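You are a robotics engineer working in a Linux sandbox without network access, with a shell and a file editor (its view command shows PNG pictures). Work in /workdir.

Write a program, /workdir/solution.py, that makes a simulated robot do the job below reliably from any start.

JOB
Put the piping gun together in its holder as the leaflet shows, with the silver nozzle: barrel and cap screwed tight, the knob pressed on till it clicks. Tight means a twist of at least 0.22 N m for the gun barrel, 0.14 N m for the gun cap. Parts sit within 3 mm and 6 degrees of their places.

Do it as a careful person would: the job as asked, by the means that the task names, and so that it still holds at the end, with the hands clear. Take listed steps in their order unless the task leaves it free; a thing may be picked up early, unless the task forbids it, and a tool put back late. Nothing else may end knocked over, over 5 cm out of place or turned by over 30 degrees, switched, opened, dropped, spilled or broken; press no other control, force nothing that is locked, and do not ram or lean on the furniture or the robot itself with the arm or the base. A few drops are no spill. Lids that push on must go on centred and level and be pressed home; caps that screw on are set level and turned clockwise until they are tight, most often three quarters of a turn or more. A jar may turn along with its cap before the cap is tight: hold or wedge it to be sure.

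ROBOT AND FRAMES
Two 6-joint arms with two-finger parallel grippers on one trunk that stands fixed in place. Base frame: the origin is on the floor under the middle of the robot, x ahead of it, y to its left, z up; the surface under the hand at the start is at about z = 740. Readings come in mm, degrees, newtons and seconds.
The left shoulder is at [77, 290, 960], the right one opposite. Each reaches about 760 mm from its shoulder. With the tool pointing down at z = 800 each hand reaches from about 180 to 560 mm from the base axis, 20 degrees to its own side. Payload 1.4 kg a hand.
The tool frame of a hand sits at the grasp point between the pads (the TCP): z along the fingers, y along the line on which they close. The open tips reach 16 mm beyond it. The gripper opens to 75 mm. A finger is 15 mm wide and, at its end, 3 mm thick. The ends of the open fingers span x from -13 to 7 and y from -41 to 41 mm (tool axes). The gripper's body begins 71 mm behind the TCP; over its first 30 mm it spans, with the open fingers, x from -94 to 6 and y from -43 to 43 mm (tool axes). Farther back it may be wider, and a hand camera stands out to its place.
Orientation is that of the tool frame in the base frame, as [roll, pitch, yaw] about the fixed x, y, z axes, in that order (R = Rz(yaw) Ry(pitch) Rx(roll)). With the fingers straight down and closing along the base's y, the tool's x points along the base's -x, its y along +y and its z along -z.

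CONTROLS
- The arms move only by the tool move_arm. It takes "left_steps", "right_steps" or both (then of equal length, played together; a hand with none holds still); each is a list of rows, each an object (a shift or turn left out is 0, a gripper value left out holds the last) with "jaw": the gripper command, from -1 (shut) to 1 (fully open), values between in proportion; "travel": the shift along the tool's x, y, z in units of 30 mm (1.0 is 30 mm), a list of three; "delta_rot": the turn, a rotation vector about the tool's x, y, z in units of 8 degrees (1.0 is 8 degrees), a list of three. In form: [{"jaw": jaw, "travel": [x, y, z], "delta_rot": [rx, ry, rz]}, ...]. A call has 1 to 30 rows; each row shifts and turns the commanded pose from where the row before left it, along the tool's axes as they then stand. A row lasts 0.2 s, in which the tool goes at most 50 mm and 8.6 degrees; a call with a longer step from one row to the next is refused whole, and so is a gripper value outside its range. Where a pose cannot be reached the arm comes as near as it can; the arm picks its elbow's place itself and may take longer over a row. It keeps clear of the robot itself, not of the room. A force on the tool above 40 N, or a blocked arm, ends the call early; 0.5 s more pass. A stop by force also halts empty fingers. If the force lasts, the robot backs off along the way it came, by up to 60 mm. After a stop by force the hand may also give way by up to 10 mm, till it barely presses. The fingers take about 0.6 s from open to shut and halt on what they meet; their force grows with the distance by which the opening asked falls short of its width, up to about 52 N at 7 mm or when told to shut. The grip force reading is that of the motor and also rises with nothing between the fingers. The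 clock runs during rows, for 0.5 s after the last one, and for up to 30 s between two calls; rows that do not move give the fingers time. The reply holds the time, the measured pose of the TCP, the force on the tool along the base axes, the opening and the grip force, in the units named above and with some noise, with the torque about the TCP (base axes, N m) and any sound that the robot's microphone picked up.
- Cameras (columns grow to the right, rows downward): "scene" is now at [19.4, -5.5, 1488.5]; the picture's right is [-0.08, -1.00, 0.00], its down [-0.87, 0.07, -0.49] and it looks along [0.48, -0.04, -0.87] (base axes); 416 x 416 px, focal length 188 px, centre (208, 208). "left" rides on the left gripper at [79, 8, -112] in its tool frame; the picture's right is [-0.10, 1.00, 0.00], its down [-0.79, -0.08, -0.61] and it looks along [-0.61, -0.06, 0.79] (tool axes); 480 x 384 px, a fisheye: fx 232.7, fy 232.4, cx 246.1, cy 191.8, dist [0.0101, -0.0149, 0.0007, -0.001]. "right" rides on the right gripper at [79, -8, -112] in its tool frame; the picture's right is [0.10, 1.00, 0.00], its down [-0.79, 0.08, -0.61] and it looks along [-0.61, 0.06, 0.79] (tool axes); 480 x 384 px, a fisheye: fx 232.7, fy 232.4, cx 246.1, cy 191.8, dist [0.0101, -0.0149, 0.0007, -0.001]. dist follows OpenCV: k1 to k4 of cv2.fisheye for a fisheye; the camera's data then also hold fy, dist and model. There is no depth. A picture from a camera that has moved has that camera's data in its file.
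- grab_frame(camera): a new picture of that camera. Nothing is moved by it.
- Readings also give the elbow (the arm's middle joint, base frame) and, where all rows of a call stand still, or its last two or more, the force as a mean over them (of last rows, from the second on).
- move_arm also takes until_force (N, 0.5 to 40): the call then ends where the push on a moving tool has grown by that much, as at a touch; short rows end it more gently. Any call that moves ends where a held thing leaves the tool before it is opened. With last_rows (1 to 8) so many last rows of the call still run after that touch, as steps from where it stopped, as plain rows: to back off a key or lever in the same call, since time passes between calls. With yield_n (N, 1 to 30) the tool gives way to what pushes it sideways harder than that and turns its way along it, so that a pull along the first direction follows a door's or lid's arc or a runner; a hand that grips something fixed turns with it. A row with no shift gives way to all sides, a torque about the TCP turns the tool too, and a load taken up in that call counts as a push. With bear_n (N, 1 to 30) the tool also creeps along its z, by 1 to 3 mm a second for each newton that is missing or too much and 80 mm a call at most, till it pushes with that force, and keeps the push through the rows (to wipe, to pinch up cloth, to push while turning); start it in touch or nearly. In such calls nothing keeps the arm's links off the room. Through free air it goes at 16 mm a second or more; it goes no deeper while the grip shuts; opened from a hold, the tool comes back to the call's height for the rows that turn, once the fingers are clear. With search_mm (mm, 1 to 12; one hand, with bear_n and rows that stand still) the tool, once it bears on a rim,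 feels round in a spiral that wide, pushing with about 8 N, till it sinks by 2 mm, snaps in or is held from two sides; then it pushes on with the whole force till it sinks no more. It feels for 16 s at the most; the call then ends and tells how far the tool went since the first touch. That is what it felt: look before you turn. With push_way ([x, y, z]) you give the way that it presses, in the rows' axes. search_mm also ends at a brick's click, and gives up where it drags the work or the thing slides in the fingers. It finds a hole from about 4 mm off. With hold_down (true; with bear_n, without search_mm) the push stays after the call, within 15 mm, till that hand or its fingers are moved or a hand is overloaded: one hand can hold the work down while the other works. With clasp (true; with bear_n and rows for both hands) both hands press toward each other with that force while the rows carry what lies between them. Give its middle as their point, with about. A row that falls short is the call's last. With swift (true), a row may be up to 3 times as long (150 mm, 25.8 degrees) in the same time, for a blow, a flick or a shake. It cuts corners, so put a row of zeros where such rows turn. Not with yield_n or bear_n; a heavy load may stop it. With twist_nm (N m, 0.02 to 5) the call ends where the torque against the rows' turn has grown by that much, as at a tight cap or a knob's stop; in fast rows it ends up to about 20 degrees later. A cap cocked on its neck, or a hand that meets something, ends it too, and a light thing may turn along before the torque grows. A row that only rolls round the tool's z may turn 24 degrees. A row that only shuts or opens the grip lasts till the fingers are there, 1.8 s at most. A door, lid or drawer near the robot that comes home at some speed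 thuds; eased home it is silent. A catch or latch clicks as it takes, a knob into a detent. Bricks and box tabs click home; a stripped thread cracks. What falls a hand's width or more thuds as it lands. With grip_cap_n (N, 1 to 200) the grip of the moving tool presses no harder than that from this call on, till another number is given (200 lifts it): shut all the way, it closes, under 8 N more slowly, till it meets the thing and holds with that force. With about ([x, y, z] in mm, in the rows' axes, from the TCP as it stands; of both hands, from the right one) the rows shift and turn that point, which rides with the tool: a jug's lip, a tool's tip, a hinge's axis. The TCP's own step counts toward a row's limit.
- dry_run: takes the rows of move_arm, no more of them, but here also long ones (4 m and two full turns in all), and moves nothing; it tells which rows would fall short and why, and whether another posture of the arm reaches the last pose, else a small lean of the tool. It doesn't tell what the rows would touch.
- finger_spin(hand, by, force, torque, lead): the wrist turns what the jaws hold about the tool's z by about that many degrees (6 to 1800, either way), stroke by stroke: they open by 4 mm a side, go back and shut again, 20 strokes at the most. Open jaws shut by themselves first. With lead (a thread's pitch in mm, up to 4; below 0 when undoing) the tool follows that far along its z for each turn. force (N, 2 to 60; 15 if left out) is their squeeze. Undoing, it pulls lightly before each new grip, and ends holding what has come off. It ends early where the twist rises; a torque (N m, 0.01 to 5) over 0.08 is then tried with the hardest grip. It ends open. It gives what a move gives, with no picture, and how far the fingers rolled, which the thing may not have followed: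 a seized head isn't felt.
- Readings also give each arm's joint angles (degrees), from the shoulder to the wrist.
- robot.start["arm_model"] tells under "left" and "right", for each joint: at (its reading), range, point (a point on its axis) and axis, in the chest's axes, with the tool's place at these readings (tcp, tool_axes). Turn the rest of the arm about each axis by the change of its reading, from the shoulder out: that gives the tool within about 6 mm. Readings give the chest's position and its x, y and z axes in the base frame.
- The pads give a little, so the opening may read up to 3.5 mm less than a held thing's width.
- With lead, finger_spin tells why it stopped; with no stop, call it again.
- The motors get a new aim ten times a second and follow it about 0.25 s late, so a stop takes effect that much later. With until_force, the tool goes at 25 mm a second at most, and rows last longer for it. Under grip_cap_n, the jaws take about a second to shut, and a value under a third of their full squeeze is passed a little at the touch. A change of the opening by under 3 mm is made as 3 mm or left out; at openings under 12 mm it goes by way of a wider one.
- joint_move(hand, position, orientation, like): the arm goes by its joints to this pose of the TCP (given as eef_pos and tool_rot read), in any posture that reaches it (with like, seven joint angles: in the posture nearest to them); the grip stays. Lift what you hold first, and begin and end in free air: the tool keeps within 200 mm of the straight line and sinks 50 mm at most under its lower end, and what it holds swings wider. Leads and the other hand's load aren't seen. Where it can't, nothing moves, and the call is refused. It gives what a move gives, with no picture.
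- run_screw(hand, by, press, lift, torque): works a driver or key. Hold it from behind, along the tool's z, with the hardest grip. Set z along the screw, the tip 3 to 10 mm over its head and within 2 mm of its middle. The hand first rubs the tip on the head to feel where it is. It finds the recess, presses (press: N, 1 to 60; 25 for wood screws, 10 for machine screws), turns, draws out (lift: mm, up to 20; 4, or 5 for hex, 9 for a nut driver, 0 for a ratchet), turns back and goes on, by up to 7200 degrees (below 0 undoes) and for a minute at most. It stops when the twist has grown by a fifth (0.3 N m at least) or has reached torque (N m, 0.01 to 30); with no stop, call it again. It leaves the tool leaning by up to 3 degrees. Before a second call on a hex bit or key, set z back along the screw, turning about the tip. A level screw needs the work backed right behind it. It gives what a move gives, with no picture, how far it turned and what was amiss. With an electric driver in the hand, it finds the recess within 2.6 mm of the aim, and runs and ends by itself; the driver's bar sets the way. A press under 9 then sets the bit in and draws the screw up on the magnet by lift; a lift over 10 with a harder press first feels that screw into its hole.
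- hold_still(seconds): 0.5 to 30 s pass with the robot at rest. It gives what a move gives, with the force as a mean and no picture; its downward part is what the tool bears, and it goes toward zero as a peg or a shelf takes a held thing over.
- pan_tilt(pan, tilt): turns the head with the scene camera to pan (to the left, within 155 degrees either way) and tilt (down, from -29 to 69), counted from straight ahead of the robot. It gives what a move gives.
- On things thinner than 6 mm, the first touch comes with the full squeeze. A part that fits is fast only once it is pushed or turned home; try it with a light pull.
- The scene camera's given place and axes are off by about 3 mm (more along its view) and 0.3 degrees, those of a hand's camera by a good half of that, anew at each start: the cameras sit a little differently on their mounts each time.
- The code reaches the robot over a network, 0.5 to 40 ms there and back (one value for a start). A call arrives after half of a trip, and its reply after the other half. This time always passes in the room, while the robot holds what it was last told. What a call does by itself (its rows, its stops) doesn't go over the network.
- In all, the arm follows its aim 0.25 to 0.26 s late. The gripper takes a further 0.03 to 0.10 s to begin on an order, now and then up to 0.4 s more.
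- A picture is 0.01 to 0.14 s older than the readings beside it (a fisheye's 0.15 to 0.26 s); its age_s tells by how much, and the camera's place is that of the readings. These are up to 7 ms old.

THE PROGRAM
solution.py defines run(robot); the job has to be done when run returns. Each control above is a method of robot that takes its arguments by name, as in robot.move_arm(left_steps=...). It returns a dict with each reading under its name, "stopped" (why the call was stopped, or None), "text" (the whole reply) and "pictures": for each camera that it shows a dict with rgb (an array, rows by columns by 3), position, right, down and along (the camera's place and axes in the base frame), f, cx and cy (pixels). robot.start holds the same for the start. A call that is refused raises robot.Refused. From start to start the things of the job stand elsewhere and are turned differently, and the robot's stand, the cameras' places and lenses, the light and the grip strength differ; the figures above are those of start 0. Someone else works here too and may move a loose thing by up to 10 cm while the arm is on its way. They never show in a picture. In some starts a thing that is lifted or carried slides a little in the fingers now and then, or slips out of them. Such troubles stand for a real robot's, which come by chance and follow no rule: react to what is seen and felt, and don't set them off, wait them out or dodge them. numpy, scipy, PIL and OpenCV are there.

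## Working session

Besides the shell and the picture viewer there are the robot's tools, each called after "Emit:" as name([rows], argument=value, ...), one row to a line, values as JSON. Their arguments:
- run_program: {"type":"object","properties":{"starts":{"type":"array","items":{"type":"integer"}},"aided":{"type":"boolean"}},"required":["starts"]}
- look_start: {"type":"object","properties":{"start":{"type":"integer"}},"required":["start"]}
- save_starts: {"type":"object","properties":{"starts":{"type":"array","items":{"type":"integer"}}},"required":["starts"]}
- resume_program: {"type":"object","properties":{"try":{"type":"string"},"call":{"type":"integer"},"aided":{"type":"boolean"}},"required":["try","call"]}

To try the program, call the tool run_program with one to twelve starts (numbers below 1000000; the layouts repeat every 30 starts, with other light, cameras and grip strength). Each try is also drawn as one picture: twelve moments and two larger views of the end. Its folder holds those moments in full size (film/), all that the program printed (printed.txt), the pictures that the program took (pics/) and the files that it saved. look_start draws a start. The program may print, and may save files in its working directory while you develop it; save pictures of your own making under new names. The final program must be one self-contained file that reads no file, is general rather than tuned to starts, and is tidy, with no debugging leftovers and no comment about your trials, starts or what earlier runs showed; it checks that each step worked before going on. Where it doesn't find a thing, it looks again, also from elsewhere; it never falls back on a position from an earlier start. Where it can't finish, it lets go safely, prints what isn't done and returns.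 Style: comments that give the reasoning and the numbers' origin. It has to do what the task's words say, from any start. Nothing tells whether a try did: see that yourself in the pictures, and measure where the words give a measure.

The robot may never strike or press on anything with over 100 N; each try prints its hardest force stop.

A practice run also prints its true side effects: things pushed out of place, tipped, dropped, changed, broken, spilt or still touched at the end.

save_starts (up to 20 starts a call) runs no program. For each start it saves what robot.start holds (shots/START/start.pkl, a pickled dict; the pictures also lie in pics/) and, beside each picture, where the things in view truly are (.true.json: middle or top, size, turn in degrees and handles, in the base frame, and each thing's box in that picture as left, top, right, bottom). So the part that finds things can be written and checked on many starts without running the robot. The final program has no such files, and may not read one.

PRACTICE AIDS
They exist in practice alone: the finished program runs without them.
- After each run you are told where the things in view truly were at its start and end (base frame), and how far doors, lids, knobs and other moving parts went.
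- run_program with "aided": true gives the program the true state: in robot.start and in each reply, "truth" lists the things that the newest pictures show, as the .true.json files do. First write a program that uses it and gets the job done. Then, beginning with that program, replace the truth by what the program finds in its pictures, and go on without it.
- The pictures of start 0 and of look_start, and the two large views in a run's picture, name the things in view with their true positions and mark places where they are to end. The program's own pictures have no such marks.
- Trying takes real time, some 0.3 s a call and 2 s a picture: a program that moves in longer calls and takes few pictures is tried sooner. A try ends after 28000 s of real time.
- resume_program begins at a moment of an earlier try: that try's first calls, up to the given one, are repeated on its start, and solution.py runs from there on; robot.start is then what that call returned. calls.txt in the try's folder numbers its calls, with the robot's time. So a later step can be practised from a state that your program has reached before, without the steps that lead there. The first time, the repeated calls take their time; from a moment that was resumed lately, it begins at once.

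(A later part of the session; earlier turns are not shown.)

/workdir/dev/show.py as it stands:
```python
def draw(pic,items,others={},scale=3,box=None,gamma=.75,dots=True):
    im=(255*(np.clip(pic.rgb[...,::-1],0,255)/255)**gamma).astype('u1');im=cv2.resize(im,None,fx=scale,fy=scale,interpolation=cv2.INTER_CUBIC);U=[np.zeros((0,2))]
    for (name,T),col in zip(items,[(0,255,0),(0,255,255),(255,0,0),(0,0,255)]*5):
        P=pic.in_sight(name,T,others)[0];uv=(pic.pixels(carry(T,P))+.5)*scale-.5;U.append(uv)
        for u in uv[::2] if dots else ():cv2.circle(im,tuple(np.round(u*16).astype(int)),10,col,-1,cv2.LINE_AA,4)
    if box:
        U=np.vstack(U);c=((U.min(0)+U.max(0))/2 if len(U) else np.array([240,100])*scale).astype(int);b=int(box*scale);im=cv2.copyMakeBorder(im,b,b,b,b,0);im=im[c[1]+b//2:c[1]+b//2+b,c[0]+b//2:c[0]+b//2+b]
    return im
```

```bash
cd /workdir && cat src/70_bench.py && sed -n 1,300p src/80_job.py
```

```text
# ---------------------------------------------------------------- free space

# Balls (x, y, z, radius) in the tool's frame. A finger's y counts outward from its pad.
FINGER_BALLS = np.array([(6, 1.5, 15, 1.5), (-1, 1.5, 15, 1.5), (3, 2, 6, 4), (-7, 2, 5, 4),
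                         (1, 3, -6, 6), (-14, 3, -6, 6), (-1, 5, -22, 8), (-23, 5, -22, 9),
                         (-5, 11, -48, 13), (-26, 11, -46, 13), (-46, 11, -56, 13),
                         (-78, 10, -68, 14)], float)
BODY_BALLS = np.array([(x, y, -87, 18) for x in (-78, -55, -33, -10) for y in (-27, 0, 27)]
                      + [(-84, y, -72, 17) for y in (-28, 0, 28)]
                      + [(-44, 0, z, 47) for z in (-125, -165, -205)]
                      + [(20, 0, -130, 22), (52, 0, -128, 20)], float)
CAMERA_RADIUS = 24
# The forearm, and the motor that juts out from the wrist, by the link whose frame they are in.
ARM_BALLS = {2: np.array([(x, 0, 60, 45) for x in (105, 175, 245)]), 3: np.array([(68, 0, -74, 50)])}
# The robot's own body, as far as dry_run keeps the hand off it: the head's mast, the plinth on
# which the arms stand, and the radius about an arm's upper link.
BODY = [("mast", shift(0, 0, 1120), (40, 40, 380), True),
        ("plinth", shift(0, 0, 438), (174, 600, 438), False)]
UPPER_ARM_RADIUS = 52


def finger_balls(width):
    return np.vstack([(FINGER_BALLS + [0, width / 2, 0, 0]) * [1, s, 1, 1] for s in (-1, 1)])


def distance_from(points, pose, half, is_round):
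    """From a box or an upright cylinder; below 0 inside it."""
    P = np.abs(carry(inverse(pose), points))
    if is_round:
        P[..., 0], P[..., 1] = np.hypot(P[..., 0], P[..., 1]), 0
    return norm(np.maximum(P - half, 0)) + np.minimum((P - half).max(-1), 0)


class Bench:
    """Where things are: the known ones by name and pose, all else as two maps of covered ground."""

    def __init__(self):
        self.places = {}
        self.open_cells = None       # cells of the map on which a part may lie
        self.tall = None             # cells that something tall covers
        self.clutter = []            # (distance to the nearest covered cell, height)

    def map_table(self, top, covered):
        # Only the leaflets and the mill's body are over 130 mm across both ways.
        tall = cv2.morphologyEx(covered.astype(np.uint8), cv2.MORPH_OPEN, np.ones((33, 33)))
        self.tall = ndimage.binary_dilation(tall, iterations=4) & covered
        self.open_cells = top & ~self.tall

    def map_clutter(self, low):
        # The nozzle block and the mill's small parts are some 40 mm high, the leaflets 270.
        self.clutter = [(ndimage.distance_transform_edt(~cells) * MAP_CELL, TABLE + height)
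                        for cells, height in ((low, 42), (self.tall, 270)) if cells.any()]

    def free_spots(self, name, wanted):
        """Three bare places of the table, well apart and as near as may be to the wanted one."""
        spots = map_cells()[ndimage.binary_erosion(self.open_cells, iterations=18)]
        gaps = self.distances(np.c_[spots, np.full(len(spots), TABLE + 10)])
        room = np.min([d for n, d in gaps.items() if n not in (name, "table")], 0) - length_of(name) / 2
        merit = np.minimum(room, 80) - norm(spots - wanted) / 5
        found = []
        for _ in range(3):
            found.append(spots[merit.argmax()])
            merit[norm(spots - found[-1]) < 70] = -np.inf
        return found

    def distances(self, points):
        """name: the distance of each point from that thing."""
        found = {"table": points[..., 2] - TABLE}
        index = (points[..., 1::-1] - MAP_ORIGIN[::-1]) / MAP_CELL
        for k, (aside, top) in enumerate(self.clutter):
            found[k] = np.hypot(Picture.lookup(aside, index), np.maximum(points[..., 2] - top, 0))
        blocks = [(name, pose @ shift(centre), half, is_round) for name, pose in self.places.items()
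                  for centre, half, is_round in SHAPES[name].blocks]
        for name, *block in blocks + BODY:
            found[name] = np.minimum(found.get(name, np.inf), distance_from(points, *block))
        return found

    def room(self, arm, q, width, near=(), load=None):
        """The arm's clearance in each posture. Fingers and load may touch the things in near."""
        frames = arm.model.links(q)
        close = [finger_balls(width)]
        if load is not None:
            name, held = load
            for centre, (r, _, h), _ in SHAPES[name].blocks:
                for z in np.linspace(-h, h, int(h / 10) + 2):
                    ring = np.c_[hexagon(r * np.sqrt(3)), np.full(6, z)] + centre
                    close.append(np.c_[carry(held, ring), np.full(6, 2)])
        close = np.vstack(close)
        balls = np.vstack([close, BODY_BALLS, [*carry(arm.model.mount, -10 * Z), CAMERA_RADIUS]])
        groups = {-1: balls, **ARM_BALLS}
        points = np.concatenate([carry(frames[k], group[:, :3]) for k, group in groups.items()], -2)
        radii = np.vstack(list(groups.values()))[:, 3]
        gaps = [(d - radii)[..., len(close) * (name in near):] for name, d in self.distances(points).items()]
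        # The robot keeps clear of itself as though the fingers were wide open.
        balls = np.vstack([finger_balls(75), balls[2 * len(FINGER_BALLS):]])
        points = carry(frames[-1], balls[:, :3])
        own = carry(inverse(frames[1]) @ frames[-1], balls[:, :3])
        own[..., 2] -= np.clip(own[..., 2], 0, UPPER_ARM)
        own = [norm(own) - UPPER_ARM_RADIUS] + [distance_from(points, *block) for _, *block in BODY]
        return np.min([gap.min(-1) for gap in gaps + [d - balls[:, 3] for d in own]], 0)

    def costs(self, arm, tools, rise, width, near=(), load=None, least=2):
        """How awkward it is to work at each of these poses, coming down by rise; inf if impossible."""
        q = np.array([arm.model.angles(shift(0, 0, z) @ tools)
                      for z in np.linspace(0, rise, int(np.ceil(rise / 30)) + 1)])
        reach, cost = joint_room(q).min(0), np.full(len(tools), np.inf)
        ok = reach > 3
        if ok.any():
            q = q[:, ok]
            room = self.room(arm, q, width, near, load).min(0)
            cost[ok] = np.where(room < least, np.inf,
                                2 * ramp(reach[ok], 18, 3) ** 2 + 4 * ramp(room, least + 22, least) ** 2
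                                + (q[0, :, 5] / 90) ** 2 + ((q[0, :, 4] - 90) / 45) ** 2
                                + ramp(q[0, :, 0], 30, 70)       # reaching across the robot's middle
                                + sum(2 * ramp(norm(q[0] - bad), 30, 10) for bad in arm.mishaps))
        return cost

    def route(self, arm, goal, width):
        """Postures that lead to the goal with room to spare: the shortest way over a random roadmap."""
        load = (arm.holds, arm.held) if arm.holds else None
        ends = np.array([arm.q, goal])
        tools, ends_room = arm.model.tool(ends), self.room(arm, ends, width, load=load)
        rng = np.random.default_rng(0)
        # Stops on the way: above or behind either end, and between them with the arm raised.
        rise = rng.uniform(10, 150, (40, 1, 1))
        lifted = (shift(rise * Z) @ tools @ shift(-rise * Z * rng.uniform(0, 2, (40, 1, 1)) ** 2)
                  @ turn(1, -rise[..., 0] * rng.uniform(0, .15, (40, 1))))
        between = ends[0] + rng.uniform(-.1, 1.1, (120, 1)) * (goal - ends[0]) + rng.uniform(
            0, 1, (120, 1)) * rng.normal((0, -20, -5, 0, 0, 0), (10, 10, 14, 18, 12, 12), (120, 6))
        stops = np.vstack([arm.model.angles(shift(rise[:8] * Z) @ tools).reshape(-1, 6),
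                           arm.model.angles(lifted).reshape(-1, 6), between])
        stops = stops[joint_room(stops) > 2]

        for margin, slope in ((25, .25), (12, .1), (4, 0)):
            def is_free(q):
                # Near an end that has less room than the margin, as much as it has will do.
                away = norm(arm.model.tool(q)[:, None, :3, 3] - tools[:, :3, 3])
                need = np.minimum((ends_room - 1 + slope * away).min(-1), margin)
                return self.room(arm, q, width, load=load) >= need

            nodes = np.vstack([ends, stops[is_free(stops)]])
            length = norm((nodes[:, None] - nodes) * (1, 1, 1, .8, .6, .5)) + 12    # 12 for a halt
            tested = set()
            for _ in range(250):
                total, before = csgraph.dijkstra(length, indices=1, return_predecessors=True)
                if total[0] > 1e4:
                    break
                path = [0]
                while path[-1] != 1:
                    path.append(before[path[-1]])
                for a, b in zip(path, path[1:]):
                    count = int(np.abs(nodes[a] - nodes[b]).max() / 1.5) + 2
                    if (a, b) not in tested and not is_free(np.linspace(nodes[a], nodes[b], count)).all():
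                        length[a, b] = length[b, a] = 1e5
                        break
                    tested.add((a, b))
                else:
                    return nodes[path[1:]]
        raise Trouble("no free way for the arm")


# ---------------------------------------------------------------- the parts

@dataclass
class Part:
    """Heights are those of its lower end over the table, from the sizes of what lies below it."""
    width: float         # between the pads
    holds: tuple         # z on the part at which it may be pinched, the best first
    clear: float         # height at which it clears the gun so far
    entry: float         # height at which its close fit begins
    rest: float          # height at which it is let go
    seat: float          # height when it is home
    slack: float = 3.5   # by how much it may stop short of rest and still count as in
    proof: float = .33   # share of its edges that shows it to be there; less for white on white
    lifts: tuple = ()    # further holds, good only for laying it down in another way
    twist: float = 0     # N m to tighten it to: over twice what is asked, for the reading is rough


# In the leaflet's order. The nozzle is let go where the fingers meet the collar, its tip in the hole.
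PARTS = {
    "collar": Part(49, (19.5,), 58, 58, 50, 50, lifts=(10,)),
    "nozzle": Part(39, (32,), 72, 56, 52.5, 21.5, slack=9, proof=.25),
    "barrel": Part(40, (62, 76, 45), 72, 72, 64, 55, proof=.24, twist=.5),
    "plunger": Part(12, (116,), 145, 145, 57.5, 57.5, proof=.22, lifts=(85, 55, 25)),
    "cap": Part(52, (12.5,), 193, 178, 142, 133, lifts=(7,), twist=.36),
    "sleeve": Part(23, (13,), 193, 193, 151, 151),
    "knob": Part(34, (15,), 193, 193, 184, 183.5),
}
# Parts that are open at one end: a radius inside that mouth, one on its rim, and whether it faces up.
MOUTHS = {"collar": (18, 24.5, True), "cap": (17, 23.5, False), "knob": (2, 9, False)}
SQUEEZE = 35                                     # N, for carrying
THREAD_LEAD = 3                                  # mm a turn, on both threads
PARKED = np.array([-50., 0, 100, 70, 90, 0])     # out to the side, clear of the head's view
# Leans of the fingers against a part's axis. At 20 degrees the arm reaches farther than with the
# fingers straight down, and the hand's camera still sees the holder; a lying part needs more.
PITCHES = (20, 30, 10, 0, -15, -30, -45, -55, -65, 40, 50, 60, 70, 80, 90)


@dataclass
class Grip:
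    arm: Arm
    tool: np.ndarray
    width: float         # to which the fingers open for it


def pinch(hold, pitch):
    """The tool's pose in a part's frame."""
    return shift(0, 0, hold) @ turn(1, -pitch) @ DOWN @ shift(-PINCH)


def spins(name):
    """Turns about its axis that leave a part looking the same."""
    return turn(2, np.arange(0, 360, 60 if name == "collar" else 10))


def opening(name, gap=11):
    return min(75, PARTS[name].width + 2 * gap)


def world_doubt(pose, about, *deviations):
    """A covariance given in the base's axes about a point, in the thing's own frame."""
    A = adjoint(inverse(pose) @ shift(about))
    return A @ spread(*deviations) @ A.T


def grid(reach, step, first=X, second=Y):
    d = np.arange(-reach, reach + step / 2, step)
    return shift((d[:, None, None] * first + d[:, None] * second).reshape(-1, 3))


# ---------------------------------------------------------------- looking about

class Scout:
    """Moves the arms about the bench and keeps its picture of the bench up to date."""

    def __init__(self, robot):
        self.robot = robot
        self.arms = [Arm(robot, name) for name in SIDE]
        self.bench = Bench()
        self.places = self.bench.places
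        self.done = []               # the parts that are home and fast
        self.eyes = []               # the places from which the hands have looked
        self.rng = np.random.default_rng(0)

    def home(self, z):
        return self.places["holder"] @ shift(0, 0, z)

    def off_axis(self, pose):
        return norm((pose - self.places["holder"])[:2, 3])

    # ---- moving

    def travel(self, arm, tool, width=None):
        """Takes an arm round all obstacles to a pose; the other one makes way first."""
        for other in self.arms:
            if other is not arm:
                self.park(other)
        self.move(arm, arm.model.angles(tool), width)

    def move(self, arm, goal, width=None):
        if joint_room(goal) < 0:
            raise Trouble("the pose is out of the arm's reach")
        arm.anchor()
        arm.glide(self.bench.route(arm, goal, max(arm.width, width or 0)), width=width)

    def park(self, arm):
        if np.abs(arm.q - PARKED).max() > 3:
            self.move(arm, PARKED)

    # ---- the head's camera

    def overview(self, pan=0, tilt=56):
        self.robot.pan_tilt(pan=pan, tilt=tilt)
        return Colours(Picture(self.robot.grab_frame(camera="scene")["pictures"]["scene"]),
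                       norm((map_cells() - (420, 0)) / (220, 330)) < 1)      # in front of the robot

    def first_survey(self):
        for arm in self.arms:                # nothing is known yet, but the way out is level and high
            arm.anchor()
            arm.glide([PARKED])
        for pan, tilt in ((0, 56), (15, 48), (-15, 64)):
            view = self.overview(pan, tilt)
            self.bench.map_table(*view.table_top())
            view.keep_to(self.bench.open_cells)
            found = view.candidates("holder")
            if found and found[0][0] > .6:
                break
        else:
            raise Trouble("the holder is not in sight")
        holder = view.picture.fit("holder", found[0][1], spread(3, 3, .1, .01, .01, 6), {},
                                  reaches=(1.5,) * 3).pose
        self.places["holder"] = holder = shift(*holder[:2, 3], TABLE) @ turn(2, heading(holder[:3, 0]))
        for arm in self.arms:
            arm.model.allow_for(holder, spread(4, 4, 1, .2, .2, 1))
        self.sort_out(view)

    def survey(self):
        for arm in self.arms:
            self.park(arm)
        return self.sort_out(self.overview())

    def leave_out_gun(self, view):
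        view.keep_to(self.bench.open_cells)
        for name in ("holder", *self.done):
            view.seen &= ~view.outline(name, self.places[name], 3)

    def sort_out(self, view):
        """Notes where the loose parts and all other things are; gives each part's likely poses."""
        self.leave_out_gun(view)
        found = view.assign([name for name in PARTS if name not in self.done], self.places["holder"])
        self.places.update({name: options[0][1] for name, options in found.items()})
        covered = view.table_top()[1] & self.bench.open_cells
        for name, pose in self.places.items():
            covered &= ~Picture.lookup(view.outline(name, pose, 9), view.cell_pixels)
        self.bench.map_clutter(ndimage.binary_opening(covered, iterations=2))
        return found

    # ---- the hands' cameras

    def viewpoints(self, arm, target, spot, count, tilt=0, pitches=(-5, 45)):
        """Tool poses with the target near a spot (mean, scatter) of the tool's frame."""
        azimuth = heading(target - SHOULDER * [1, arm.side, 1])
        yaw, pitch, roll = self.rng.uniform((-80, pitches[0], -tilt), (80, pitches[1], tilt), (count, 3)).T
        return (shift(target) @ turn(2, azimuth + yaw) @ turn(0, roll) @ turn(1, -pitch) @ DOWN
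                @ shift(-np.add(spot[0], self.rng.uniform(-1, 1, (count, 3)) * spot[1])))

    def look_at(self, target, distance, name, pitches=(-15, 45), facing=Z):
        """Takes the nearer hand to where nothing but the named part blocks its view of a point."""
        options = []
        for arm in self.arms:
            tools = self.viewpoints(arm, target, ((15, 0, distance), (5, 5, 15)), 90, pitches=pitches)
            eyes = carry(tools, arm.model.mount[:3, 3])
            gap = np.min([d for n, d in self.bench.distances(np.linspace(eyes, target, 12)[:-2]).items()
                          if n not in (name, "table")], (0, 1))
            cost = (self.bench.costs(arm, tools, 0, 75, least=20) + 4 * ramp(gap, 35, 0)
                    + angle_between(eyes - target, facing) / 30
                    + sum(3 * ramp(norm(eyes - eye), 110, 40) for eye in self.eyes[-2:])    # a new side
                    + norm(target - SHOULDER * [1, arm.side, 1]) / 100)
            options.append((-cost.min(), arm, tools[cost.argmin()]))
        merit, arm, tool = best(options)
        if merit == -np.inf:
            raise Trouble(f"no hand can get a look at the {name}")
        self.travel(arm, tool, 75)
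        self.eyes.append(carry(tool, arm.model.mount[:3, 3]))
        return arm

    def check_on_holder(self, arm, picture, search=False):
        """Corrects the arm's calibration, and with it the picture's pose, by the holder in it."""
        holder, start = self.places["holder"], None
        others = {**self.places, arm.holds: arm.load} if arm.holds else self.places
        if search:
            a = np.arange(-13, 13.1)
            sweep = (turn(0, a)[:, None] @ turn(1, a)).reshape(-1, 4, 4)
            start = best(picture.best_of("holder", picture.pose @ turn(2, roll) @ sweep
                                         @ inverse(picture.pose) @ holder, others)
                         for roll in (-6, -3, 0, 3, 6))[1]
        A = adjoint(inverse(holder) @ picture.pose)
        fit = picture.fit("holder", holder, 4 * A @ arm.model.camera_doubt(arm.q) @ A.T, others, start,
                          (6, 4, 3, 2, 2, 1.5) if search else (4, 3, 2, 1.5))
        if fit.score < .38:
            return False
        A = adjoint(inverse(fit.pose) @ picture.pose)
        arm.model.learn(arm.q, holder @ inverse(fit.pose) @ picture.pose, A.T @ fit.information @ A)
        picture.pose = arm.model.camera(arm.q)[0]
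        return True

    def calibrate(self, arm):
        """Looks at the holder from six sides, each the one that the arm is least sure of."""
        target, good = carry(self.places["holder"], 35 * Z), 0
        for _ in range(14):
            spot = ((5, 0, 150), (10, 10, 20)) if good == 0 else ((15, 0, 135), (30, 55, 45))
            tools = self.viewpoints(arm, target, spot, 80, tilt=20 * (good > 0))
            cost = self.bench.costs(arm, tools, 0, 75, least=45 if good < 2 else 25)
            postures = arm.model.angles(tools)
            for k in np.flatnonzero(cost < np.inf) if good else ():
                cost[k] = .3 * cost[k] - np.log(np.linalg.det(arm.model.camera_doubt(postures[k])))
            if cost.min() == np.inf:
                continue
            self.travel(arm, tools[cost.argmin()], 75)
            good += self.check_on_holder(arm, arm.look(), search=True)
            if good == 6:
                return
        raise Trouble(f"the {arm.name} hand's camera does not make out the holder")

    def fit_at_rest(self, picture, name, guess, reach, turns=(0,)):
        """Fits a resting part, which may be off the guess by reach and by these turns."""
        middle = shift(middle_of(name, guess))
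        start = best(picture.best_of(name, grid(reach, 2) @ middle @ turn(2, a) @ inverse(middle) @ guess,
                                     self.places) for a in turns)[1]
        doubt = world_doubt(start, middle_of(name, start), 5, 5, 1.5, .6, .6, 8)
        return picture.fit(name, start, doubt, self.places, reaches=(4, 3, 2, 2, 1.5))

    def recognise(self, picture, name, target):
        """The pose of a loose part near a point, if its edges, its colour and its surroundings agree."""
        view = Colours(picture, self.bench.open_cells)
        self.leave_out_gun(view)
        by_colour = [pose for _, pose in ranked(way for ways in view.patches(name, 10) for way in ways)
                     if norm(middle_of(name, pose) - target) < 80]
        spot = shift(*(middle_of(name, by_colour[0]) if by_colour else target)[:2], 0)
        by_edges = ranked(picture.best_of(name, grid(24, 2) @ spot @ way, self.places)
                          for way in resting_poses(name, 15))
        guesses = ([pose for pose in by_colour if is_lying(pose)][:4] + [pose for _, pose in by_edges[:3]]
                   + [pose for pose in by_colour if not is_lying(pose)][:4])
        options, tint = [], view.tint(name)
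        for guess in guesses:
            turns = (-5, 0, 5) if is_lying(guess) else range(0, 60, 6) if name == "collar" else (0,)
            fit = self.fit_at_rest(picture, name, guess, 8, turns)
            overlap = view.match(name, fit.pose, tint, reach=1)[0]
            merit = fit.score + .5 * overlap
            if name in MOUTHS and not is_lying(guess):           # the outline hardly tells the ends apart
                inner, outer, mouth_up = MOUTHS[name]
                upright = fit.pose[2, 2] > 0
                hollow = picture.hollow(fit.pose, inner, outer, length_of(name) * upright)
                merit -= .4 * abs(hollow - (upright == mouth_up))
            options.append((merit, fit, overlap))
        _, fit, overlap = best(options)
        if fit.score < .3 or overlap < .4 or view.table_around(name, fit.pose) < .3:
            return None
        if name != "barrel":
            return fit.pose
        (merit, pose), (other, _) = ranked(
            (end.score + picture.last_line(end.pose, self.places) / 2, end.pose)
            for end in (fit, self.fit_at_rest(picture, name, fit.pose @ END_FOR_END, 2)))
        return pose if merit - other > .06 else None

    def inspect(self, name):
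        """Measures from close by where a loose part is and which way up; tells whether it is there.

        If it does not rest as the parts are laid out, views from two sides have to agree.
        """
        seen = False
        for look in range(4):
            guess = self.places[name]
            target = middle_of(name, guess)
            mouth = guess[:3, 2] * (seen and name == "nozzle" and is_lying(guess))
            arm = self.look_at(target, 85 + .6 * length_of(name), name, facing=Z + mouth)
            pose = self.recognise(arm.look(), name, target)
            if pose is None:
                if look and not seen:
                    break
                continue
            self.places[name] = pose
            if as_laid_out(name, pose) or seen and (
                    norm(middle_of(name, pose) - target) < 8 and angle_between(pose[:3, 2], guess[:3, 2]) < 15):
                return True
            seen = True
        return False

    def search(self, name):
        """Likely poses of a part: by the head's camera, then by the hands' over each patch of the table."""
        last = self.places.get(name)
        for score, pose in self.survey().get(name, [])[:2]:
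            yield pose
        if last is not None and self.off_axis(last) > 40:
            yield shift(0, 0, min(0, TABLE + 20 - last[2, 3])) @ last
        for offset in ((90, 0), (60, -190), (60, 190), (-130, -190), (-130, 190), (-130, 0)):
            try:
                arm = self.look_at(self.home(0)[:3, 3] + (*offset, 0), 190, name, pitches=(-10, 20))
            except Trouble:
```

```bash
cd /workdir && sed -n 300,700p src/80_job.py; cat src/90_run.py; cat build.sh
```

```text
            except Trouble:
                continue
            view = Colours(arm.look(), self.bench.open_cells)
            self.leave_out_gun(view)
            loose = [other for other in PARTS if other not in self.done]
            for score, pose in view.assign(loose, self.places["holder"]).get(name, [])[:1]:
                yield pose

    def find(self, name):
        for pose in self.search(name):
            self.places[name] = pose
            if self.inspect(name):
                return
        raise Trouble(f"the {name} is nowhere to be seen")

    def measure_load(self, arm, picture):
        """Updates the held part's pose in the hand.

        Its weight, or a push from below, slides it up or down but hardly swings it about the pads.
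        The camera cannot well tell a swing from a shift, so the fit is told as much.
        """
        name, tool = arm.holds, picture.pose @ inverse(arm.model.lens())
        if not arm.has(name):
            raise Trouble(f"the {name} has slipped out")
        A, up = adjoint(inverse(arm.taken) @ shift(PINCH)), unit(tool[2, :3] * (1, 0, 1))
        slide = A @ np.r_[3 * up, 0, 0, 0]
        doubt = A @ spread(2.5, 1.5, 2.5, 1, 1.5, 1) @ A.T + np.outer(slide, slide)
        slid = picture.best_of(name, tool @ shift(np.outer(np.arange(-9, 9.1, 1.5), up)) @ arm.taken, {})[1]
        fit = max((picture.fit(name, tool @ arm.taken, doubt, {}, start) for start in (tool @ arm.held, slid)),
                  key=lambda fit: fit.score)
        if fit.score > .3:
            arm.held = inverse(tool) @ fit.pose

    def measure_on_gun(self, arm, name):
        """Looks for a part on the gun's axis; notes its pose and tells whether it is there."""
        picture, part = arm.look(), PARTS[name]
        self.check_on_holder(arm, picture)
        heights = np.arange(part.seat - 3, (part.rest if part.twist else part.seat) + 10)
        start = picture.best_of(name, self.home(0) @ shift(np.outer(heights, Z)), self.places)[1]
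        fit = picture.fit(name, start, world_doubt(start, middle_of(name, start), .7, .7, 1.5, 1.5, 1.5, 3),
                          self.places, reaches=(3, 2, 2, 1.5))
        there = fit.score > part.proof and (name != "nozzle" or picture.steel_in(self.places["collar"]))
        if there:
            self.places[name] = fit.pose
        return there

    def sits(self, name, highest):
        """Whether the part, as last measured, stands on the gun's axis no higher than that."""
        pose = self.places[name]
        return (self.off_axis(pose) < 2.5 and angle_between(pose[:3, 2], Z) < 4
                and pose[2, 3] - TABLE < highest)

    def confirm(self, name, highest, arm=None):
        """Whether pictures show it sitting so: from where the arm is, else from two other places."""
        for k in range(arm is None, 3):
            if k:
                top = PARTS[name].seat + length_of(name)
                arm = self.look_at(carry(self.home(top), -10 * Z), 80, name,
                                   pitches=(-15, 10) if name == "nozzle" else (0, 30))
            if self.measure_on_gun(arm, name) and self.sits(name, highest):
                return True
        return False


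# ---------------------------------------------------------------- the job

class Job(Scout):

    # ---- choosing grips

    def grips(self, name, pose, pitches, holds, least):
        """(Cost, grip) of the best way to pinch a resting part, for each arm, lean and hold."""
        spun = pose
        if is_lying(pose) and name != "collar":
            spun = pose @ turn(2, heading(pose[2, :2]))      # so that one of the spins closes level
        for arm, pitch, (rank, hold) in product(self.arms, pitches, enumerate(holds)):
            tools = spun @ spins(name) @ pinch(hold, pitch)
            tools = tools[(tools[:, 2, 2] < -.45) & (np.abs(tools[:, 2, 1]) < .55)]
            options = [(-np.inf, None)]
            for gap, penalty in ((11, 0), (5, 2.5)) if len(tools) else ():     # the narrow one in a tight spot
                # Where the tips would touch the table, they take the part a little higher.
                width = opening(name, gap)
                tips = [(x, y, 16) for x in (-2, 7) for y in (-width / 2 - 3, width / 2 + 3)]
                lift = np.maximum(0, TABLE + 2 - carry(tools, tips)[..., 2].min(1))
                raised = shift(np.outer(lift, Z)) @ tools
                cost = self.bench.costs(arm, raised, 45, width, (name, "table"), least=least)
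                cost += np.where(lift < 5, 3 * np.abs(tools[:, 2, 1]) + lift / 3, np.inf)
                options.append((-cost.min() - penalty - rank, Grip(arm, raised[cost.argmin()], width)))
            merit, found = best(options)
            if merit > -np.inf:
                yield -merit + abs(pitch - 20) / 35, found

    def approaches(self, arm, name, held):
        """Tool poses that hold the part at rest on the gun, and what it costs to get there."""
        part = PARTS[name]
        tools = self.home(part.rest) @ spins(name) @ inverse(held)
        cost = self.bench.costs(arm, tools, part.clear + 20 - part.rest, opening(name, 7),
                                ("holder", name, *self.done))
        too_low = carry(inverse(held), PINCH)[2] < min(part.holds) - 15      # fingers would hit the gun
        return tools, cost + (np.inf if too_low else 0)

    def direct_grip(self, name, pose, least=2):
        """The grip that best takes a part from this pose to the gun, or None."""
        merit, found = best([(-np.inf, None)] + [
            (-cost - self.approaches(grip.arm, name, inverse(grip.tool) @ pose)[1].min(), grip)
            for cost, grip in self.grips(name, pose, PITCHES, PARTS[name].holds, least)])
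        return found

    def parkings(self, arm, name, held, drop=0):
        """Poses on the table to which this grip can take the part, or to within drop; the best first."""
        ways = [(way, is_lying(way) + 9 * (way[2, 2] < -.7)) for way in resting_poses(name, 30)
                if name != "nozzle" or way[2, 2] < .7]                       # its tip is no stand
        # Between the camera and the gripper's body the hand cannot quite turn an upturned part on to
        # its side, but from 12 degrees short of that the part falls there by itself.
        ways += [(way, 4) for way in resting_poses(name, 30, nod=12) if is_lying(way) and name in MOUTHS]
        options = []
        for spot, (way, penalty) in product(self.bench.free_spots(name, (400, 170 * arm.side)), ways):
            poses = shift(*spot, 0) @ way @ turn(2, np.arange(0, 360, 10))
            poses = poses[(poses @ inverse(held))[:, 2, 2] < -.45]
            if len(poses):
                tools = shift(0, 0, drop) @ poses @ inverse(held)
                cost = self.bench.costs(arm, tools, 45 - drop, opening(name), (name, "table"))
                cost += 6 * np.abs(tools[:, 2, 1]) + penalty
                options.append((-cost.min(), poses[cost.argmin()]))
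        return [pose for merit, pose in ranked(options)[:12] if merit > -np.inf]

    def choose_grip(self, name):
        """A grip that takes the part to the gun, or else one that lays it down in a better way.

        The hand's outline is drawn some 4 mm too wide, which is given up where nothing else will do.
        """
        pose, holds, spare = self.places[name], PARTS[name].holds + PARTS[name].lifts, None
        for least in (2, -4):
            grip = self.direct_grip(name, pose, least)
            if grip:
                return grip
            for _, grip in ranked((-cost, grip) for cost, grip in
                                  self.grips(name, pose, range(-165, 181, 15), holds, least))[:16]:
                poses = self.parkings(grip.arm, name, inverse(grip.tool) @ pose)
                if any(self.direct_grip(name, parked) for parked in poses):
                    return grip
                if poses and not spare:
                    spare = grip
        if not spare:
            raise Trouble(f"the {name} lies where no grip takes it")
        return spare

    # ---- picking and placing

    def pick(self, name):
        part = PARTS[name]
        grip = self.choose_grip(name)
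        arm, tool = grip.arm, grip.tool
        hold = Z * carry(inverse(self.places[name]) @ tool, PINCH)
        self.travel(arm, shift(0, 0, 45) @ tool, grip.width)
        # It may be moved while the hand is on its way, so it is measured again at the last moment.
        for height in (18, 0):
            before = self.places[name]
            fit = self.fit_at_rest(arm.look(), name, before, 6)
            if fit.score < part.proof:
                raise Trouble(f"the {name} is no longer there")
            self.places[name] = fit.pose
            tool = shift(carry(fit.pose, hold) - carry(before, hold)) @ tool
            if height:
                arm.slide(shift(0, 0, height) @ tool)
        arm.push(arm.miss(tool, PINCH) * (.8, .8, 1) + Z, rows=4)
        arm.settle(tool, within=1, height=1.2)
        arm.close(SQUEEZE)
        if not arm.has(name):
            raise Trouble(f"the fingers have not got the {name}")
        held = inverse(arm.tool) @ self.places.pop(name)
        arm.holds = name
        arm.taken = arm.held = shift(-Y * carry(held, hold)[1]) @ held     # the fingers centre it
        arm.rise(45)
        self.measure_load(arm, arm.look())
        return arm

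    def let_go(self, arm):
        name = arm.holds
        arm.open(opening(name, 7))
        self.places[name], arm.holds = arm.load, None
        arm.rise(45)

    def put_down(self, arm):
        name = arm.holds
        poses = self.parkings(arm, name, arm.held) + self.parkings(arm, name, arm.held, drop=10)
        if not poses:
            raise Trouble(f"there is no place to put the {name} down")
        pose = next((pose for pose in poses if self.direct_grip(name, pose)), poses[0])
        self.travel(arm, shift(0, 0, 45) @ pose @ inverse(arm.held))
        self.measure_load(arm, arm.look())
        arm.slide(shift(0, 0, 10) @ pose @ inverse(arm.held))
        arm.sink(pose @ inverse(arm.held), PINCH, np.inf, 2)
        self.let_go(arm)

    def tool_for(self, arm, z):
        """The tool's pose that has the held part on the gun's axis, with the least turn."""
        spin = heading((inverse(self.home(z)) @ arm.load)[:3, 0])
        if arm.holds == "collar":
            spin -= wrap(spin, 60)
        return self.home(z) @ turn(2, spin) @ inverse(arm.held)

    def take_aim(self, arm, z):
        """One picture gives both the holder and the held part, so the arm's own errors drop out."""
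        for _ in range(2):
            arm.slide(self.tool_for(arm, z))
            before, picture = arm.load, arm.look()
            self.check_on_holder(arm, picture)
            self.measure_load(arm, picture)
            if norm((arm.load - before)[:2, 3]) < 2.5:
                return

    def lower(self, arm, tool):
        """Lowers the held part on to the gun; tells whether it went in as far as that pose."""
        part, foot = PARTS[arm.holds], arm.held[:3, 3]
        for radius in (0, 2.5, 5):
            if radius:
                arm.rub(radius)
                arm.relax()
            if arm.sink(tool, foot, part.entry - part.rest - 3, 3.5) < part.slack:
                return True
            if norm(arm.miss(tool, foot)[:2]) > 4:           # it is not on the rim but beside it
                break
        return False

    def put_on(self, arm):
        name, part = arm.holds, PARTS[arm.holds]
        tools, cost = self.approaches(arm, name, arm.held)
        if cost.min() == np.inf:
            self.put_down(arm)
            raise Trouble(f"the {name} has to be taken anew")
        self.travel(arm, shift(0, 0, part.clear + 20 - part.rest) @ tools[cost.argmin()])
        self.take_aim(arm, part.clear + 14)
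        # If it lands on a rim, it is tried again a little off: the chamfers catch about 1.5 mm.
        # The camera is less sure of how far ahead the part is than of how far aside.
        facing = turn(2, heading(self.home(0)[:3, 3] - carry(arm.tool, arm.model.mount[:3, 3])))
        for ahead, aside in ((0, 0), (0, 0), (1.8, 0), (-1.8, 0), (0, 1.4), (0, -1.4), (3.5, 0), (-3.5, 0)):
            self.take_aim(arm, part.entry + 8)
            if self.lower(arm, shift(carry(facing, (ahead, aside, 0))) @ self.tool_for(arm, part.rest)):
                self.let_go(arm)
                return
            arm.relax()
            arm.rise(max(0, TABLE + part.entry + 8 - arm.load[2, 3]))
        arm.rise(part.clear + 12 - part.entry)
        self.put_down(arm)
        raise Trouble(f"the {name} does not go in")

    # ---- fastening

    def plan_stroke(self, name):
        """The arm, and its poses 7.5 degrees apart, for the longest easy turn of a part on the gun."""
        options, hold = [], {"barrel": 76, "cap": 11.5, "knob": 15}[name]
        for arm in self.arms:
            azimuth = heading(self.places["holder"][:3, 3] - SHOULDER * [1, arm.side, 1])
            for pitch in (15, 25, 35, 45):
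                tools = (shift(self.home(PARTS[name].seat)[:3, 3])
                         @ turn(2, azimuth - np.arange(-90, 91, 7.5)) @ pinch(hold, pitch))
                cost = self.bench.costs(arm, tools, 8, opening(name), (name, *self.done))
                above = self.bench.costs(arm, tools, 40, opening(name), (name, *self.done))
                labels, count = ndimage.label(cost < 4)
                for run in (labels == k + 1 for k in range(count)):
                    if above[run].min() < np.inf:
                        merit = run.sum() - pitch / 6 - above[run].min() + (np.abs(arm.q - PARKED).max() > 3)
                        options.append((merit, arm, tools[run], above[run].argmin()))
        if not options:
            raise Trouble(f"no hand reaches the {name} on the gun")
        return best(options)[1:]

    def twist(self, arm):
        """N m against a clockwise turn: the lesser of what the motors and what their lag tell.

        Turning freely they show 0.07 N m and 0.7 degrees; a degree more takes 0.155 N m or over.
        """
        lever = (arm.tool - self.places["holder"])[:3, 3] / 1000
        felt = (arm.reading("wrist_torque") + np.cross(lever, arm.reading("contact_force")))[2]
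        lag = wrap(heading(arm.tool[:3, 1]) - heading(arm.model.tool(arm.aim)[:3, 1]))
        return min(felt - .07, .155 * (lag - .7))

    def swing_round(self, start, first, last):
        """Poses from one clockwise angle about the gun's axis to another, a row apart."""
        axis = shift(self.places["holder"][:3, 3])
        angles = np.linspace(first, last, int(abs(last - first) / 7.6) + 2)[1:]
        return axis @ turn(2, -angles) @ inverse(axis) @ start

    def stroke(self, arm, name, start, sweep, step, squeeze, limit):
        """Grips and turns a part until the sweep ends or the twist passes the limit, and lets go."""
        arm.settle(start, within=1.5, height=2.5, tries=3)
        arm.close(squeeze)
        if not arm.has(name):
            raise Trouble(f"the fingers have not got the {name}")
        angle = twist = 0
        while angle < sweep and twist < limit:
            # The hand follows the thread down and bears on it with 2 N, so that it takes.
            drop, ahead = arm.miss(start, PINCH)[2] + TRAIL, min(sweep, angle + step)
            arm.follow(shift(0, 0, -drop) @ self.swing_round(start, angle, ahead), arm.give(-2 * Z, PINCH))
            angle, twist = ahead, self.twist(arm)
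        arm.open(opening(name, 8))
        return angle, twist

    def screw(self, arm, name, tools, middle):
        """Runs it down with a grip so light that the pads slip at the stop, then tightens it slowly."""
        part, sweep = PARTS[name], 7.5 * (len(tools) - 1)
        angle, left, snug = 7.5 * middle, 1.5 * 360 * (part.rest - part.seat) / THREAD_LEAD, False
        while left > 0:
            arm.follow(self.swing_round(tools[0], angle, 0))
            if snug:
                angle, twist = self.stroke(arm, name, tools[0], min(sweep, 50), 2, 45, part.twist)
            else:
                angle, twist = self.stroke(arm, name, tools[0], sweep, 15, 18, .12)
            if snug and twist >= part.twist:
                arm.follow(self.swing_round(tools[0], angle, 7.5 * middle))
                return
            left, snug = left - angle, twist >= .12
        raise Trouble(f"the {name}'s thread does not take")

    def press(self, arm, tool):
        """Pushes the knob down the rod, 2 N harder each time, until it is heard to click."""
        arm.settle(tool, within=1, height=1.5)
        arm.close(200)
        start = arm.q
        for force in range(4, 31, 2):
            arm.play([start + arm.give(-force * Z, PINCH)] * 2)
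            if any(sound in arm.reply.get("heard", "") for sound in ("snap", "click")):
                arm.open(opening("knob", 8))
                return
        raise Trouble("the knob does not click")

    def fasten(self, name):
        arm, tools, middle = self.plan_stroke(name)
        self.travel(arm, shift(0, 0, 40) @ tools[middle], opening(name))
        self.check_on_holder(arm, arm.look())
        arm.slide(tools[middle])
        if name == "knob":
            self.press(arm, tools[middle])
        else:
            self.screw(arm, name, tools, middle)
        arm.rise(40)
        return arm

    # ---- the steps in their order

    def recover(self, name):
        """After a trouble: notes a lost load, opens empty fingers and takes the hands up."""
        for arm in self.arms:
            if np.abs(arm.q - PARKED).max() > 3:
                arm.mishaps.append(arm.q)
                if arm.holds:
                    arm.play([arm.q] * 3)
                    if not arm.has(name):
                        self.places[name], arm.holds = arm.load, None
                if not arm.holds:
                    arm.open(opening(name))
                on_gun = arm.holds and self.off_axis(arm.load) < 15
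                arm.rise(max(10, TABLE + PARTS[name].clear + 20 - arm.load[2, 3]) if on_gun else 45)

    def add(self, name):
        part = PARTS[name]
        loose = part.seat + 2.5 if name == "nozzle" else part.rest + 4
        arm = next((arm for arm in self.arms if arm.holds), None)
        if arm or name not in self.places or self.off_axis(self.places[name]) > 40 or not self.confirm(name, loose):
            if not arm:
                self.find(name)
                arm = self.pick(name)
            self.put_on(arm)
            if not self.confirm(name, loose, arm):
                raise Trouble(f"the {name} does not sit on the gun")
        if part.twist or name == "knob":
            if not self.confirm(name, part.seat + 2.5, self.fasten(name)):
                raise Trouble(f"the {name} is not home")
        self.places[name] = self.home(part.seat)
        self.done.append(name)

    def assemble(self):
        self.first_survey()
        for arm in self.arms:
            self.calibrate(arm)
        for name in PARTS:
            for attempt in range(10):
                try:
                    if attempt:
                        self.recover(name)
                    self.add(name)
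                    print(f"The {name} is in place.")
                    break
                except (Trouble, self.robot.Refused) as trouble:
                    print(f"Trouble: {trouble}.")
            else:
                raise Trouble(f"the {name} could not be fitted")

    def withdraw(self):
        for arm in self.arms:
            try:
                if arm.holds:
                    self.put_down(arm)
            except (Trouble, self.robot.Refused):        # then straight down, on whatever is there
                arm.sink(shift(0, 0, TABLE - arm.load[2, 3]) @ arm.tool, PINCH, np.inf, 2)
                self.let_go(arm)
        for arm in self.arms:
            self.park(arm)


def run(robot):
    job = Job(robot)
    for step in (job.assemble, job.withdraw):
        try:
            step()
        except Exception as trouble:         # whatever ends the job, the hands are to get clear
            print(f"Stopped: {trouble}.")
    left = [name for name in PARTS if name not in job.done]
    print(f"Not done: {', '.join(left)}." if left else "The piping gun is put together.")
#!/bin/bash
# usage: build.sh [exp file | final]
cd /workdir
cat src/[1-8]*.py dev/show.py > dev/lib.py
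if [ "$1" = final ]; then cat src/*.py > solution.py
elif [ -n "$1" ]; then cat src/[0-8]*.py $1 dev/show.py dev/hooks.py > solution.py
else cat src/*.py dev/show.py dev/hooks.py > solution.py; fi
python -c "import solution"
```

```bash
cd /workdir && ls runs | tail -30; cat pr.sh ev.sh; cat exp/drop.py; cat dev/hooks.py; ls dev
```

```text
028_start76
028_start77
028_start78
028_start79
028_start80
028_start81
028_start83
028_start84
028_start85
029_start100
029_start102
029_start103
029_start106
029_start112
029_start115
029_start86
029_start87
029_start88
029_start89
029_start98
029_start99
030_start0
031_start121
031_start123
031_start126
031_start132
031_start136
031_start140
031_start145
031_start149
#!/bin/bash
# pr.sh RUNPREFIX [from] [to]: compact print
d=$(ls -d /workdir/runs/$1* | head -1)
awk -v a=${2:-0} -v b=${3:-99999} '/^\[[0-9]+ /{n=substr($1,2)+0} n>=a&&n<=b' $(ls $d/dbg.txt $d/printed.txt 2>/dev/null | head -1) | sed 's/  */ /g; s/\[ /[/g; s/ \]/]/g' | cut -c1-${W:-170}
#!/bin/bash
# ev.sh RUNPREFIX pattern before: context of events
for d in /workdir/runs/$1*; do grep -B${3:-3} "$2" $d/dbg.txt | grep -v '< add\|PRINT\|SNAP' | sed 's/  */ /g; s/\[ /[/g; s/ \]/]/g; s/ d \[[^]]*\]//' | cut -c1-${W:-150} | sed "s/^/${d##*start} /"; done

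# ======== experiment: drop each part once
_put_on=Job.put_on
DROPPED=set()
def put_on_drop(s,arm):
    name=arm.holds
    if name in DROPPED:return _put_on(s,arm)
    DROPPED.add(name);rng=np.random.default_rng(int(abs(arm.q).sum()*1000))
    part=PARTS[name];tools,cost=s.approaches(arm,name,arm.held)
    if cost.min()<np.inf and rng.random()<.7:
        goal=arm.model.angles(shift(0,0,part.clear+20-part.rest)@tools[cost.argmin()])
        way=s.bench.route(arm,goal,arm.width);f=rng.uniform(.15,.7)
        arm.glide([arm.q+f*(way[0]-arm.q)])
    say('DROP',name,arm.load[:3,3].round(),'tilt',angle_between(arm.load[:3,2],Z))
    arm.play([arm.aim]*4,opening(name,6),grip_cap_n=200)
    raise Trouble('test drop of the '+name)
Job.put_on=put_on_drop


def run(robot):
    job = Job(robot)
    for step in (job.assemble, job.withdraw):
        try:
            step()
        except (Trouble, robot.Refused) as trouble:
            print(f"Stopped: {trouble}.")
    left = [name for name in PARTS if name not in job.done]
    print(f"Not done: {', '.join(left)}." if left else "The piping gun is put together.")


# ======== dev hooks
import pickle,time,os,zlib
np.set_printoptions(precision=2,suppress=True,linewidth=220)
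LOG=[];PICS={};CUR={'n':0,'t':0,'arm':None,'truth':None}
TRUE=dict(collar='gun collar',nozzle='round nozzle',barrel='gun barrel',plunger='gun plunger',cap='gun cap',sleeve='dose sleeve',knob='gun knob')
import builtins
def say(*a):
    with open('dbg.txt','a') as f:builtins.print('[%d %.0f]'%(CUR['n'],CUR['t']),*[('%.2f'%x if isinstance(x,float) else x) for x in a],file=f)
def print(*a):
    say('PRINT',*a)
    if 'in place' not in str(a[0]):builtins.print(CUR['n'],*a)
class Spy:
    def __init__(s,r): s._r=r;s.start=r.start;s.Refused=r.Refused
    def __getattr__(s,k):
        f=getattr(s._r,k)
        def g(**kw):
            r=f(**kw);CUR['n']+=1;CUR['t']=r.get('t',CUR['t'])
            if k=='grab_frame':CUR['truth']=r.get('truth');CUR['pic']=r['pictures'][kw['camera']];PICS[CUR['n']]=dict(CUR['pic'],truth=CUR['truth'],camera=kw['camera'])
            x={a:b for a,b in r.items() if not a.startswith(('left_','right_','chest','head','right joints','left joints')) and a not in('t','text','pictures','truth','stopped','taken')}
            if k=='dry_run':pass
            elif x or r.get('stopped'):say('!!',k,r.get('stopped'),x)
            elif k=='move_arm' and not r['text'].startswith('t:'):say('!! text',r['text'].split('\nt:')[0][:300])
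            return r
        return g
def truth_of(name):
    t=CUR['truth'];t=t['things'] if isinstance(t,dict) and 'things' in t else t
    for x in t or ():
        if x['name']==TRUE.get(name):return '%s yaw %s tilt %s'%(x['centre'],x['yaw'],x['tilt'])
    return ''
_fit=Picture.fit
def fit(s,name,guess,doubt,others,*a,**k):
    f=_fit(s,name,guess,doubt,others,*a,**k)
    if s.dist is not None:
        d=amounts(inverse(guess)@f.pose)
        if not CUR.get('quiet'):say('  fit',name,f.score,'d',d,'mid',middle_of(name,f.pose).round(1),'tilt %.1f'%angle_between(f.pose[:3,2],Z),truth_of(name))
        LOG.append(dict(kind='fit',n=CUR['n'],name=name,guess=guess,doubt=doubt,others=dict(others),pose=f.pose,score=f.score,cam=s.pose,usable=zlib.compress(s.usable.tobytes())))
    return f
Picture.fit=fit
_play=Arm.play
def play(s,aims,width=None,**k):
    try:_play(s,aims,width,**k)
    finally:
        T=s.load if s.holds else s.tool@shift(PINCH);H=CUR.get('job') and CUR['job'].places.get('holder')
        LOG.append(dict(kind='move',n=CUR['n'],t=CUR['t'],arm=s.name,q=s.q,aim=s.aim,tool=s.tool,holds=s.holds,held=s.held,F=s.reading('contact_force'),M=s.reading('wrist_torque'),w=s.width))
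        if H is not None and H is not False and s.holds and norm((inverse(H)@T)[:2,3])<15:
            L=inverse(H)@T;e=s.lead(s.held[:3,3])
            say('   .',s.holds,L[:3,3].round(1),'tilt',np.degrees(L[:2,2]).round(1),'spin %.1f'%heading(L[:3,0]),'lead',e.round(1),'F',s.reading('contact_force'),'Mz',s.reading('wrist_torque')[2],'w',s.width,s.reading('grip_force'))
Arm.play=play
def traced(cls,names):
    for n in names:
        if hasattr(cls,n):
            def mk(f,n):
                def g(s,*a,**k):
                    say('>',n,*[x.name if isinstance(x,Arm) else x for x in a if isinstance(x,(str,Arm,int,float))])
                    if n=='add':snap()
                    try:
                        r=f(s,*a,**k)
                        if isinstance(r,(bool,np.bool_)):say('<',n,r)
                        if n=='stroke':say('<',n,*r)
                        return r
                    except Trouble as e:say('<',n,'TROUBLE',e);raise
                return g
            setattr(cls,n,mk(getattr(cls,n),n))
traced(Job,'first_survey survey calibrate inspect find pick put_on put_down let_go fasten stroke press confirm recover add'.split());traced(Arm,['rub'])
_match=Colours.match
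def match(s,name,pose,tint,reach=12):
    r=_match(s,name,pose,tint,reach)
    return r
Colours.match=match
_rec=Job.recognise
def rec(s,pic,name,target):
    LOG.append(dict(kind='rec',n=CUR['n'],name=name,target=target,places=dict(s.places),done=list(s.done),cam=pic.pose,usable=zlib.compress(pic.usable.tobytes())))
    CUR['quiet']=True
    try:r=_rec(s,pic,name,target)
    finally:CUR['quiet']=False
    say('  recognise',name,*(['None'] if r is None else [middle_of(name,r).round(1),'tilt %.0f head %.0f'%(angle_between(r[:3,2],Z),heading(r[:3,2]))]),'truth',truth_of(name));return r
Job.recognise=rec
_ta=Colours.table_around
def ta(s,name,pose):
    r=_ta(s,name,pose);say('  around',r,'overlap',s.match(name,pose,s.tint(name),reach=1)[0]);return r
Colours.table_around=ta
_tw=Job.twist
def tw(s,arm):
    t=_tw(s,arm);say('   twist',t,'Mz',arm.reading('wrist_torque')[2],'yaw %.1f'%heading(arm.tool[:3,1]),'lag %.1f'%wrap(heading(arm.tool[:3,1])-heading(arm.model.tool(arm.aim)[:3,1])),carry(inverse(s.places['holder'])@arm.tool,PINCH).round(1),arm.reading('contact_force'),arm.width,arm.reading('grip_force'));return t
Job.twist=tw
_sink=Arm.sink
def sink(s,tool,point,creep,force):
    g=_sink(s,tool,point,creep,force);m=-s.miss(tool,point);c=s.model.camera(s.q)[0][:3,3]-carry(s.tool,point);c=unit(c*[1,1,0])
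    say('  sink',s.holds,s.name,'gap',g,'away %.2f side %.2f'%(-m@c,m@np.cross(Z,c)),'pitch %.0f'%angle_between(s.tool[:3,2],-Z),'Fz',s.reading('contact_force')[2]);return g
Arm.sink=sink
_ml=Job.measure_load
def ml(s,arm,pic):
    h=arm.held;_ml(s,arm,pic);d=amounts(shift(-PINCH)@arm.held@inverse(h)@shift(PINCH));say('  load',arm.holds,'moved',d.round(1),'SLID' if norm(d[:3])>2.5 or norm(d[3:])>3 else '')
Job.measure_load=ml
def snap(tag=''):
    j=CUR['job'];say('SNAP',tag)
    pickle.dump(dict(job={k:v for k,v in j.__dict__.items() if k not in('robot','arms','bench','places')},bench=j.bench.__dict__,arms=[{**{k:v for k,v in a.__dict__.items() if k not in('robot','model','reply')},'reply':{k:v for k,v in a.reply.items() if k!='pictures'},'model':a.model.__dict__} for a in j.arms]),open('snap%d.pkl'%CUR['n'],'wb'))
def restore(robot,run,n):
    d=pickle.load(open('/workdir/runs/%s/snap%d.pkl'%(run,n),'rb'));j=Job.__new__(Job);j.eyes=[];j.__dict__.update(d['job']);j.robot=robot;j.bench=Bench();j.bench.__dict__.update(d['bench']);j.places=j.bench.places;j.arms=[]
    for x in d['arms']:
        a=Arm.__new__(Arm);a.mishaps=[];a.__dict__.update(x);a.robot=robot;a.model=Calibration.__new__(Calibration);a.model.__dict__.update(x['model']);j.arms.append(a)
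    CUR['job']=j;CUR['n']=n;return j
_init=Job.__init__
def init(s,r):_init(s,r);CUR['job']=s
Job.__init__=init
_run=run
def run(robot):
    t0=time.process_time()
    try:_run(Spy(robot))
    finally:
        say('cpu',time.process_time()-t0);j=CUR['job']
        pickle.dump(dict(log=LOG,pics=PICS,bench=j.bench.__dict__,models=[a.model.__dict__ for a in j.arms]),open('log.pkl','wb'))
G.pkl
ba0.py
cal1.py
cal2.py
cal3.py
cal4.py
cal5.py
cal6.py
cal7.py
cal8.py
core0.py
e1.py
e2.py
e3.py
ed.py
fing.py
fits.py
fits2.py
g.pkl
hooks.py
inhand.py
lib.py
mont.py
moves.py
off.py
offjob.py
plot.py
rows.pkl
scenes.py
show.py
sinks.py
steps.py
t7.py
t_bar.py
t_coh.py
t_dbg.py
t_depth.py
t_dims.py
t_empty.py
t_empty2.py
t_feas.py
t_feas2.py
t_load.py
t_load2.py
t_mouth.py
t_noz.py
t_park.py
t_rec.py
t_rec2.py
t_refit.py
t_refit2.py
t_route.py
t_self.py
t_self2.py
t_self3.py
t_survey.py
t_sv2.py
t_tab.py
t_tmp.py
t_why2.py
t_wrist.py
vis0.py
why.py
```

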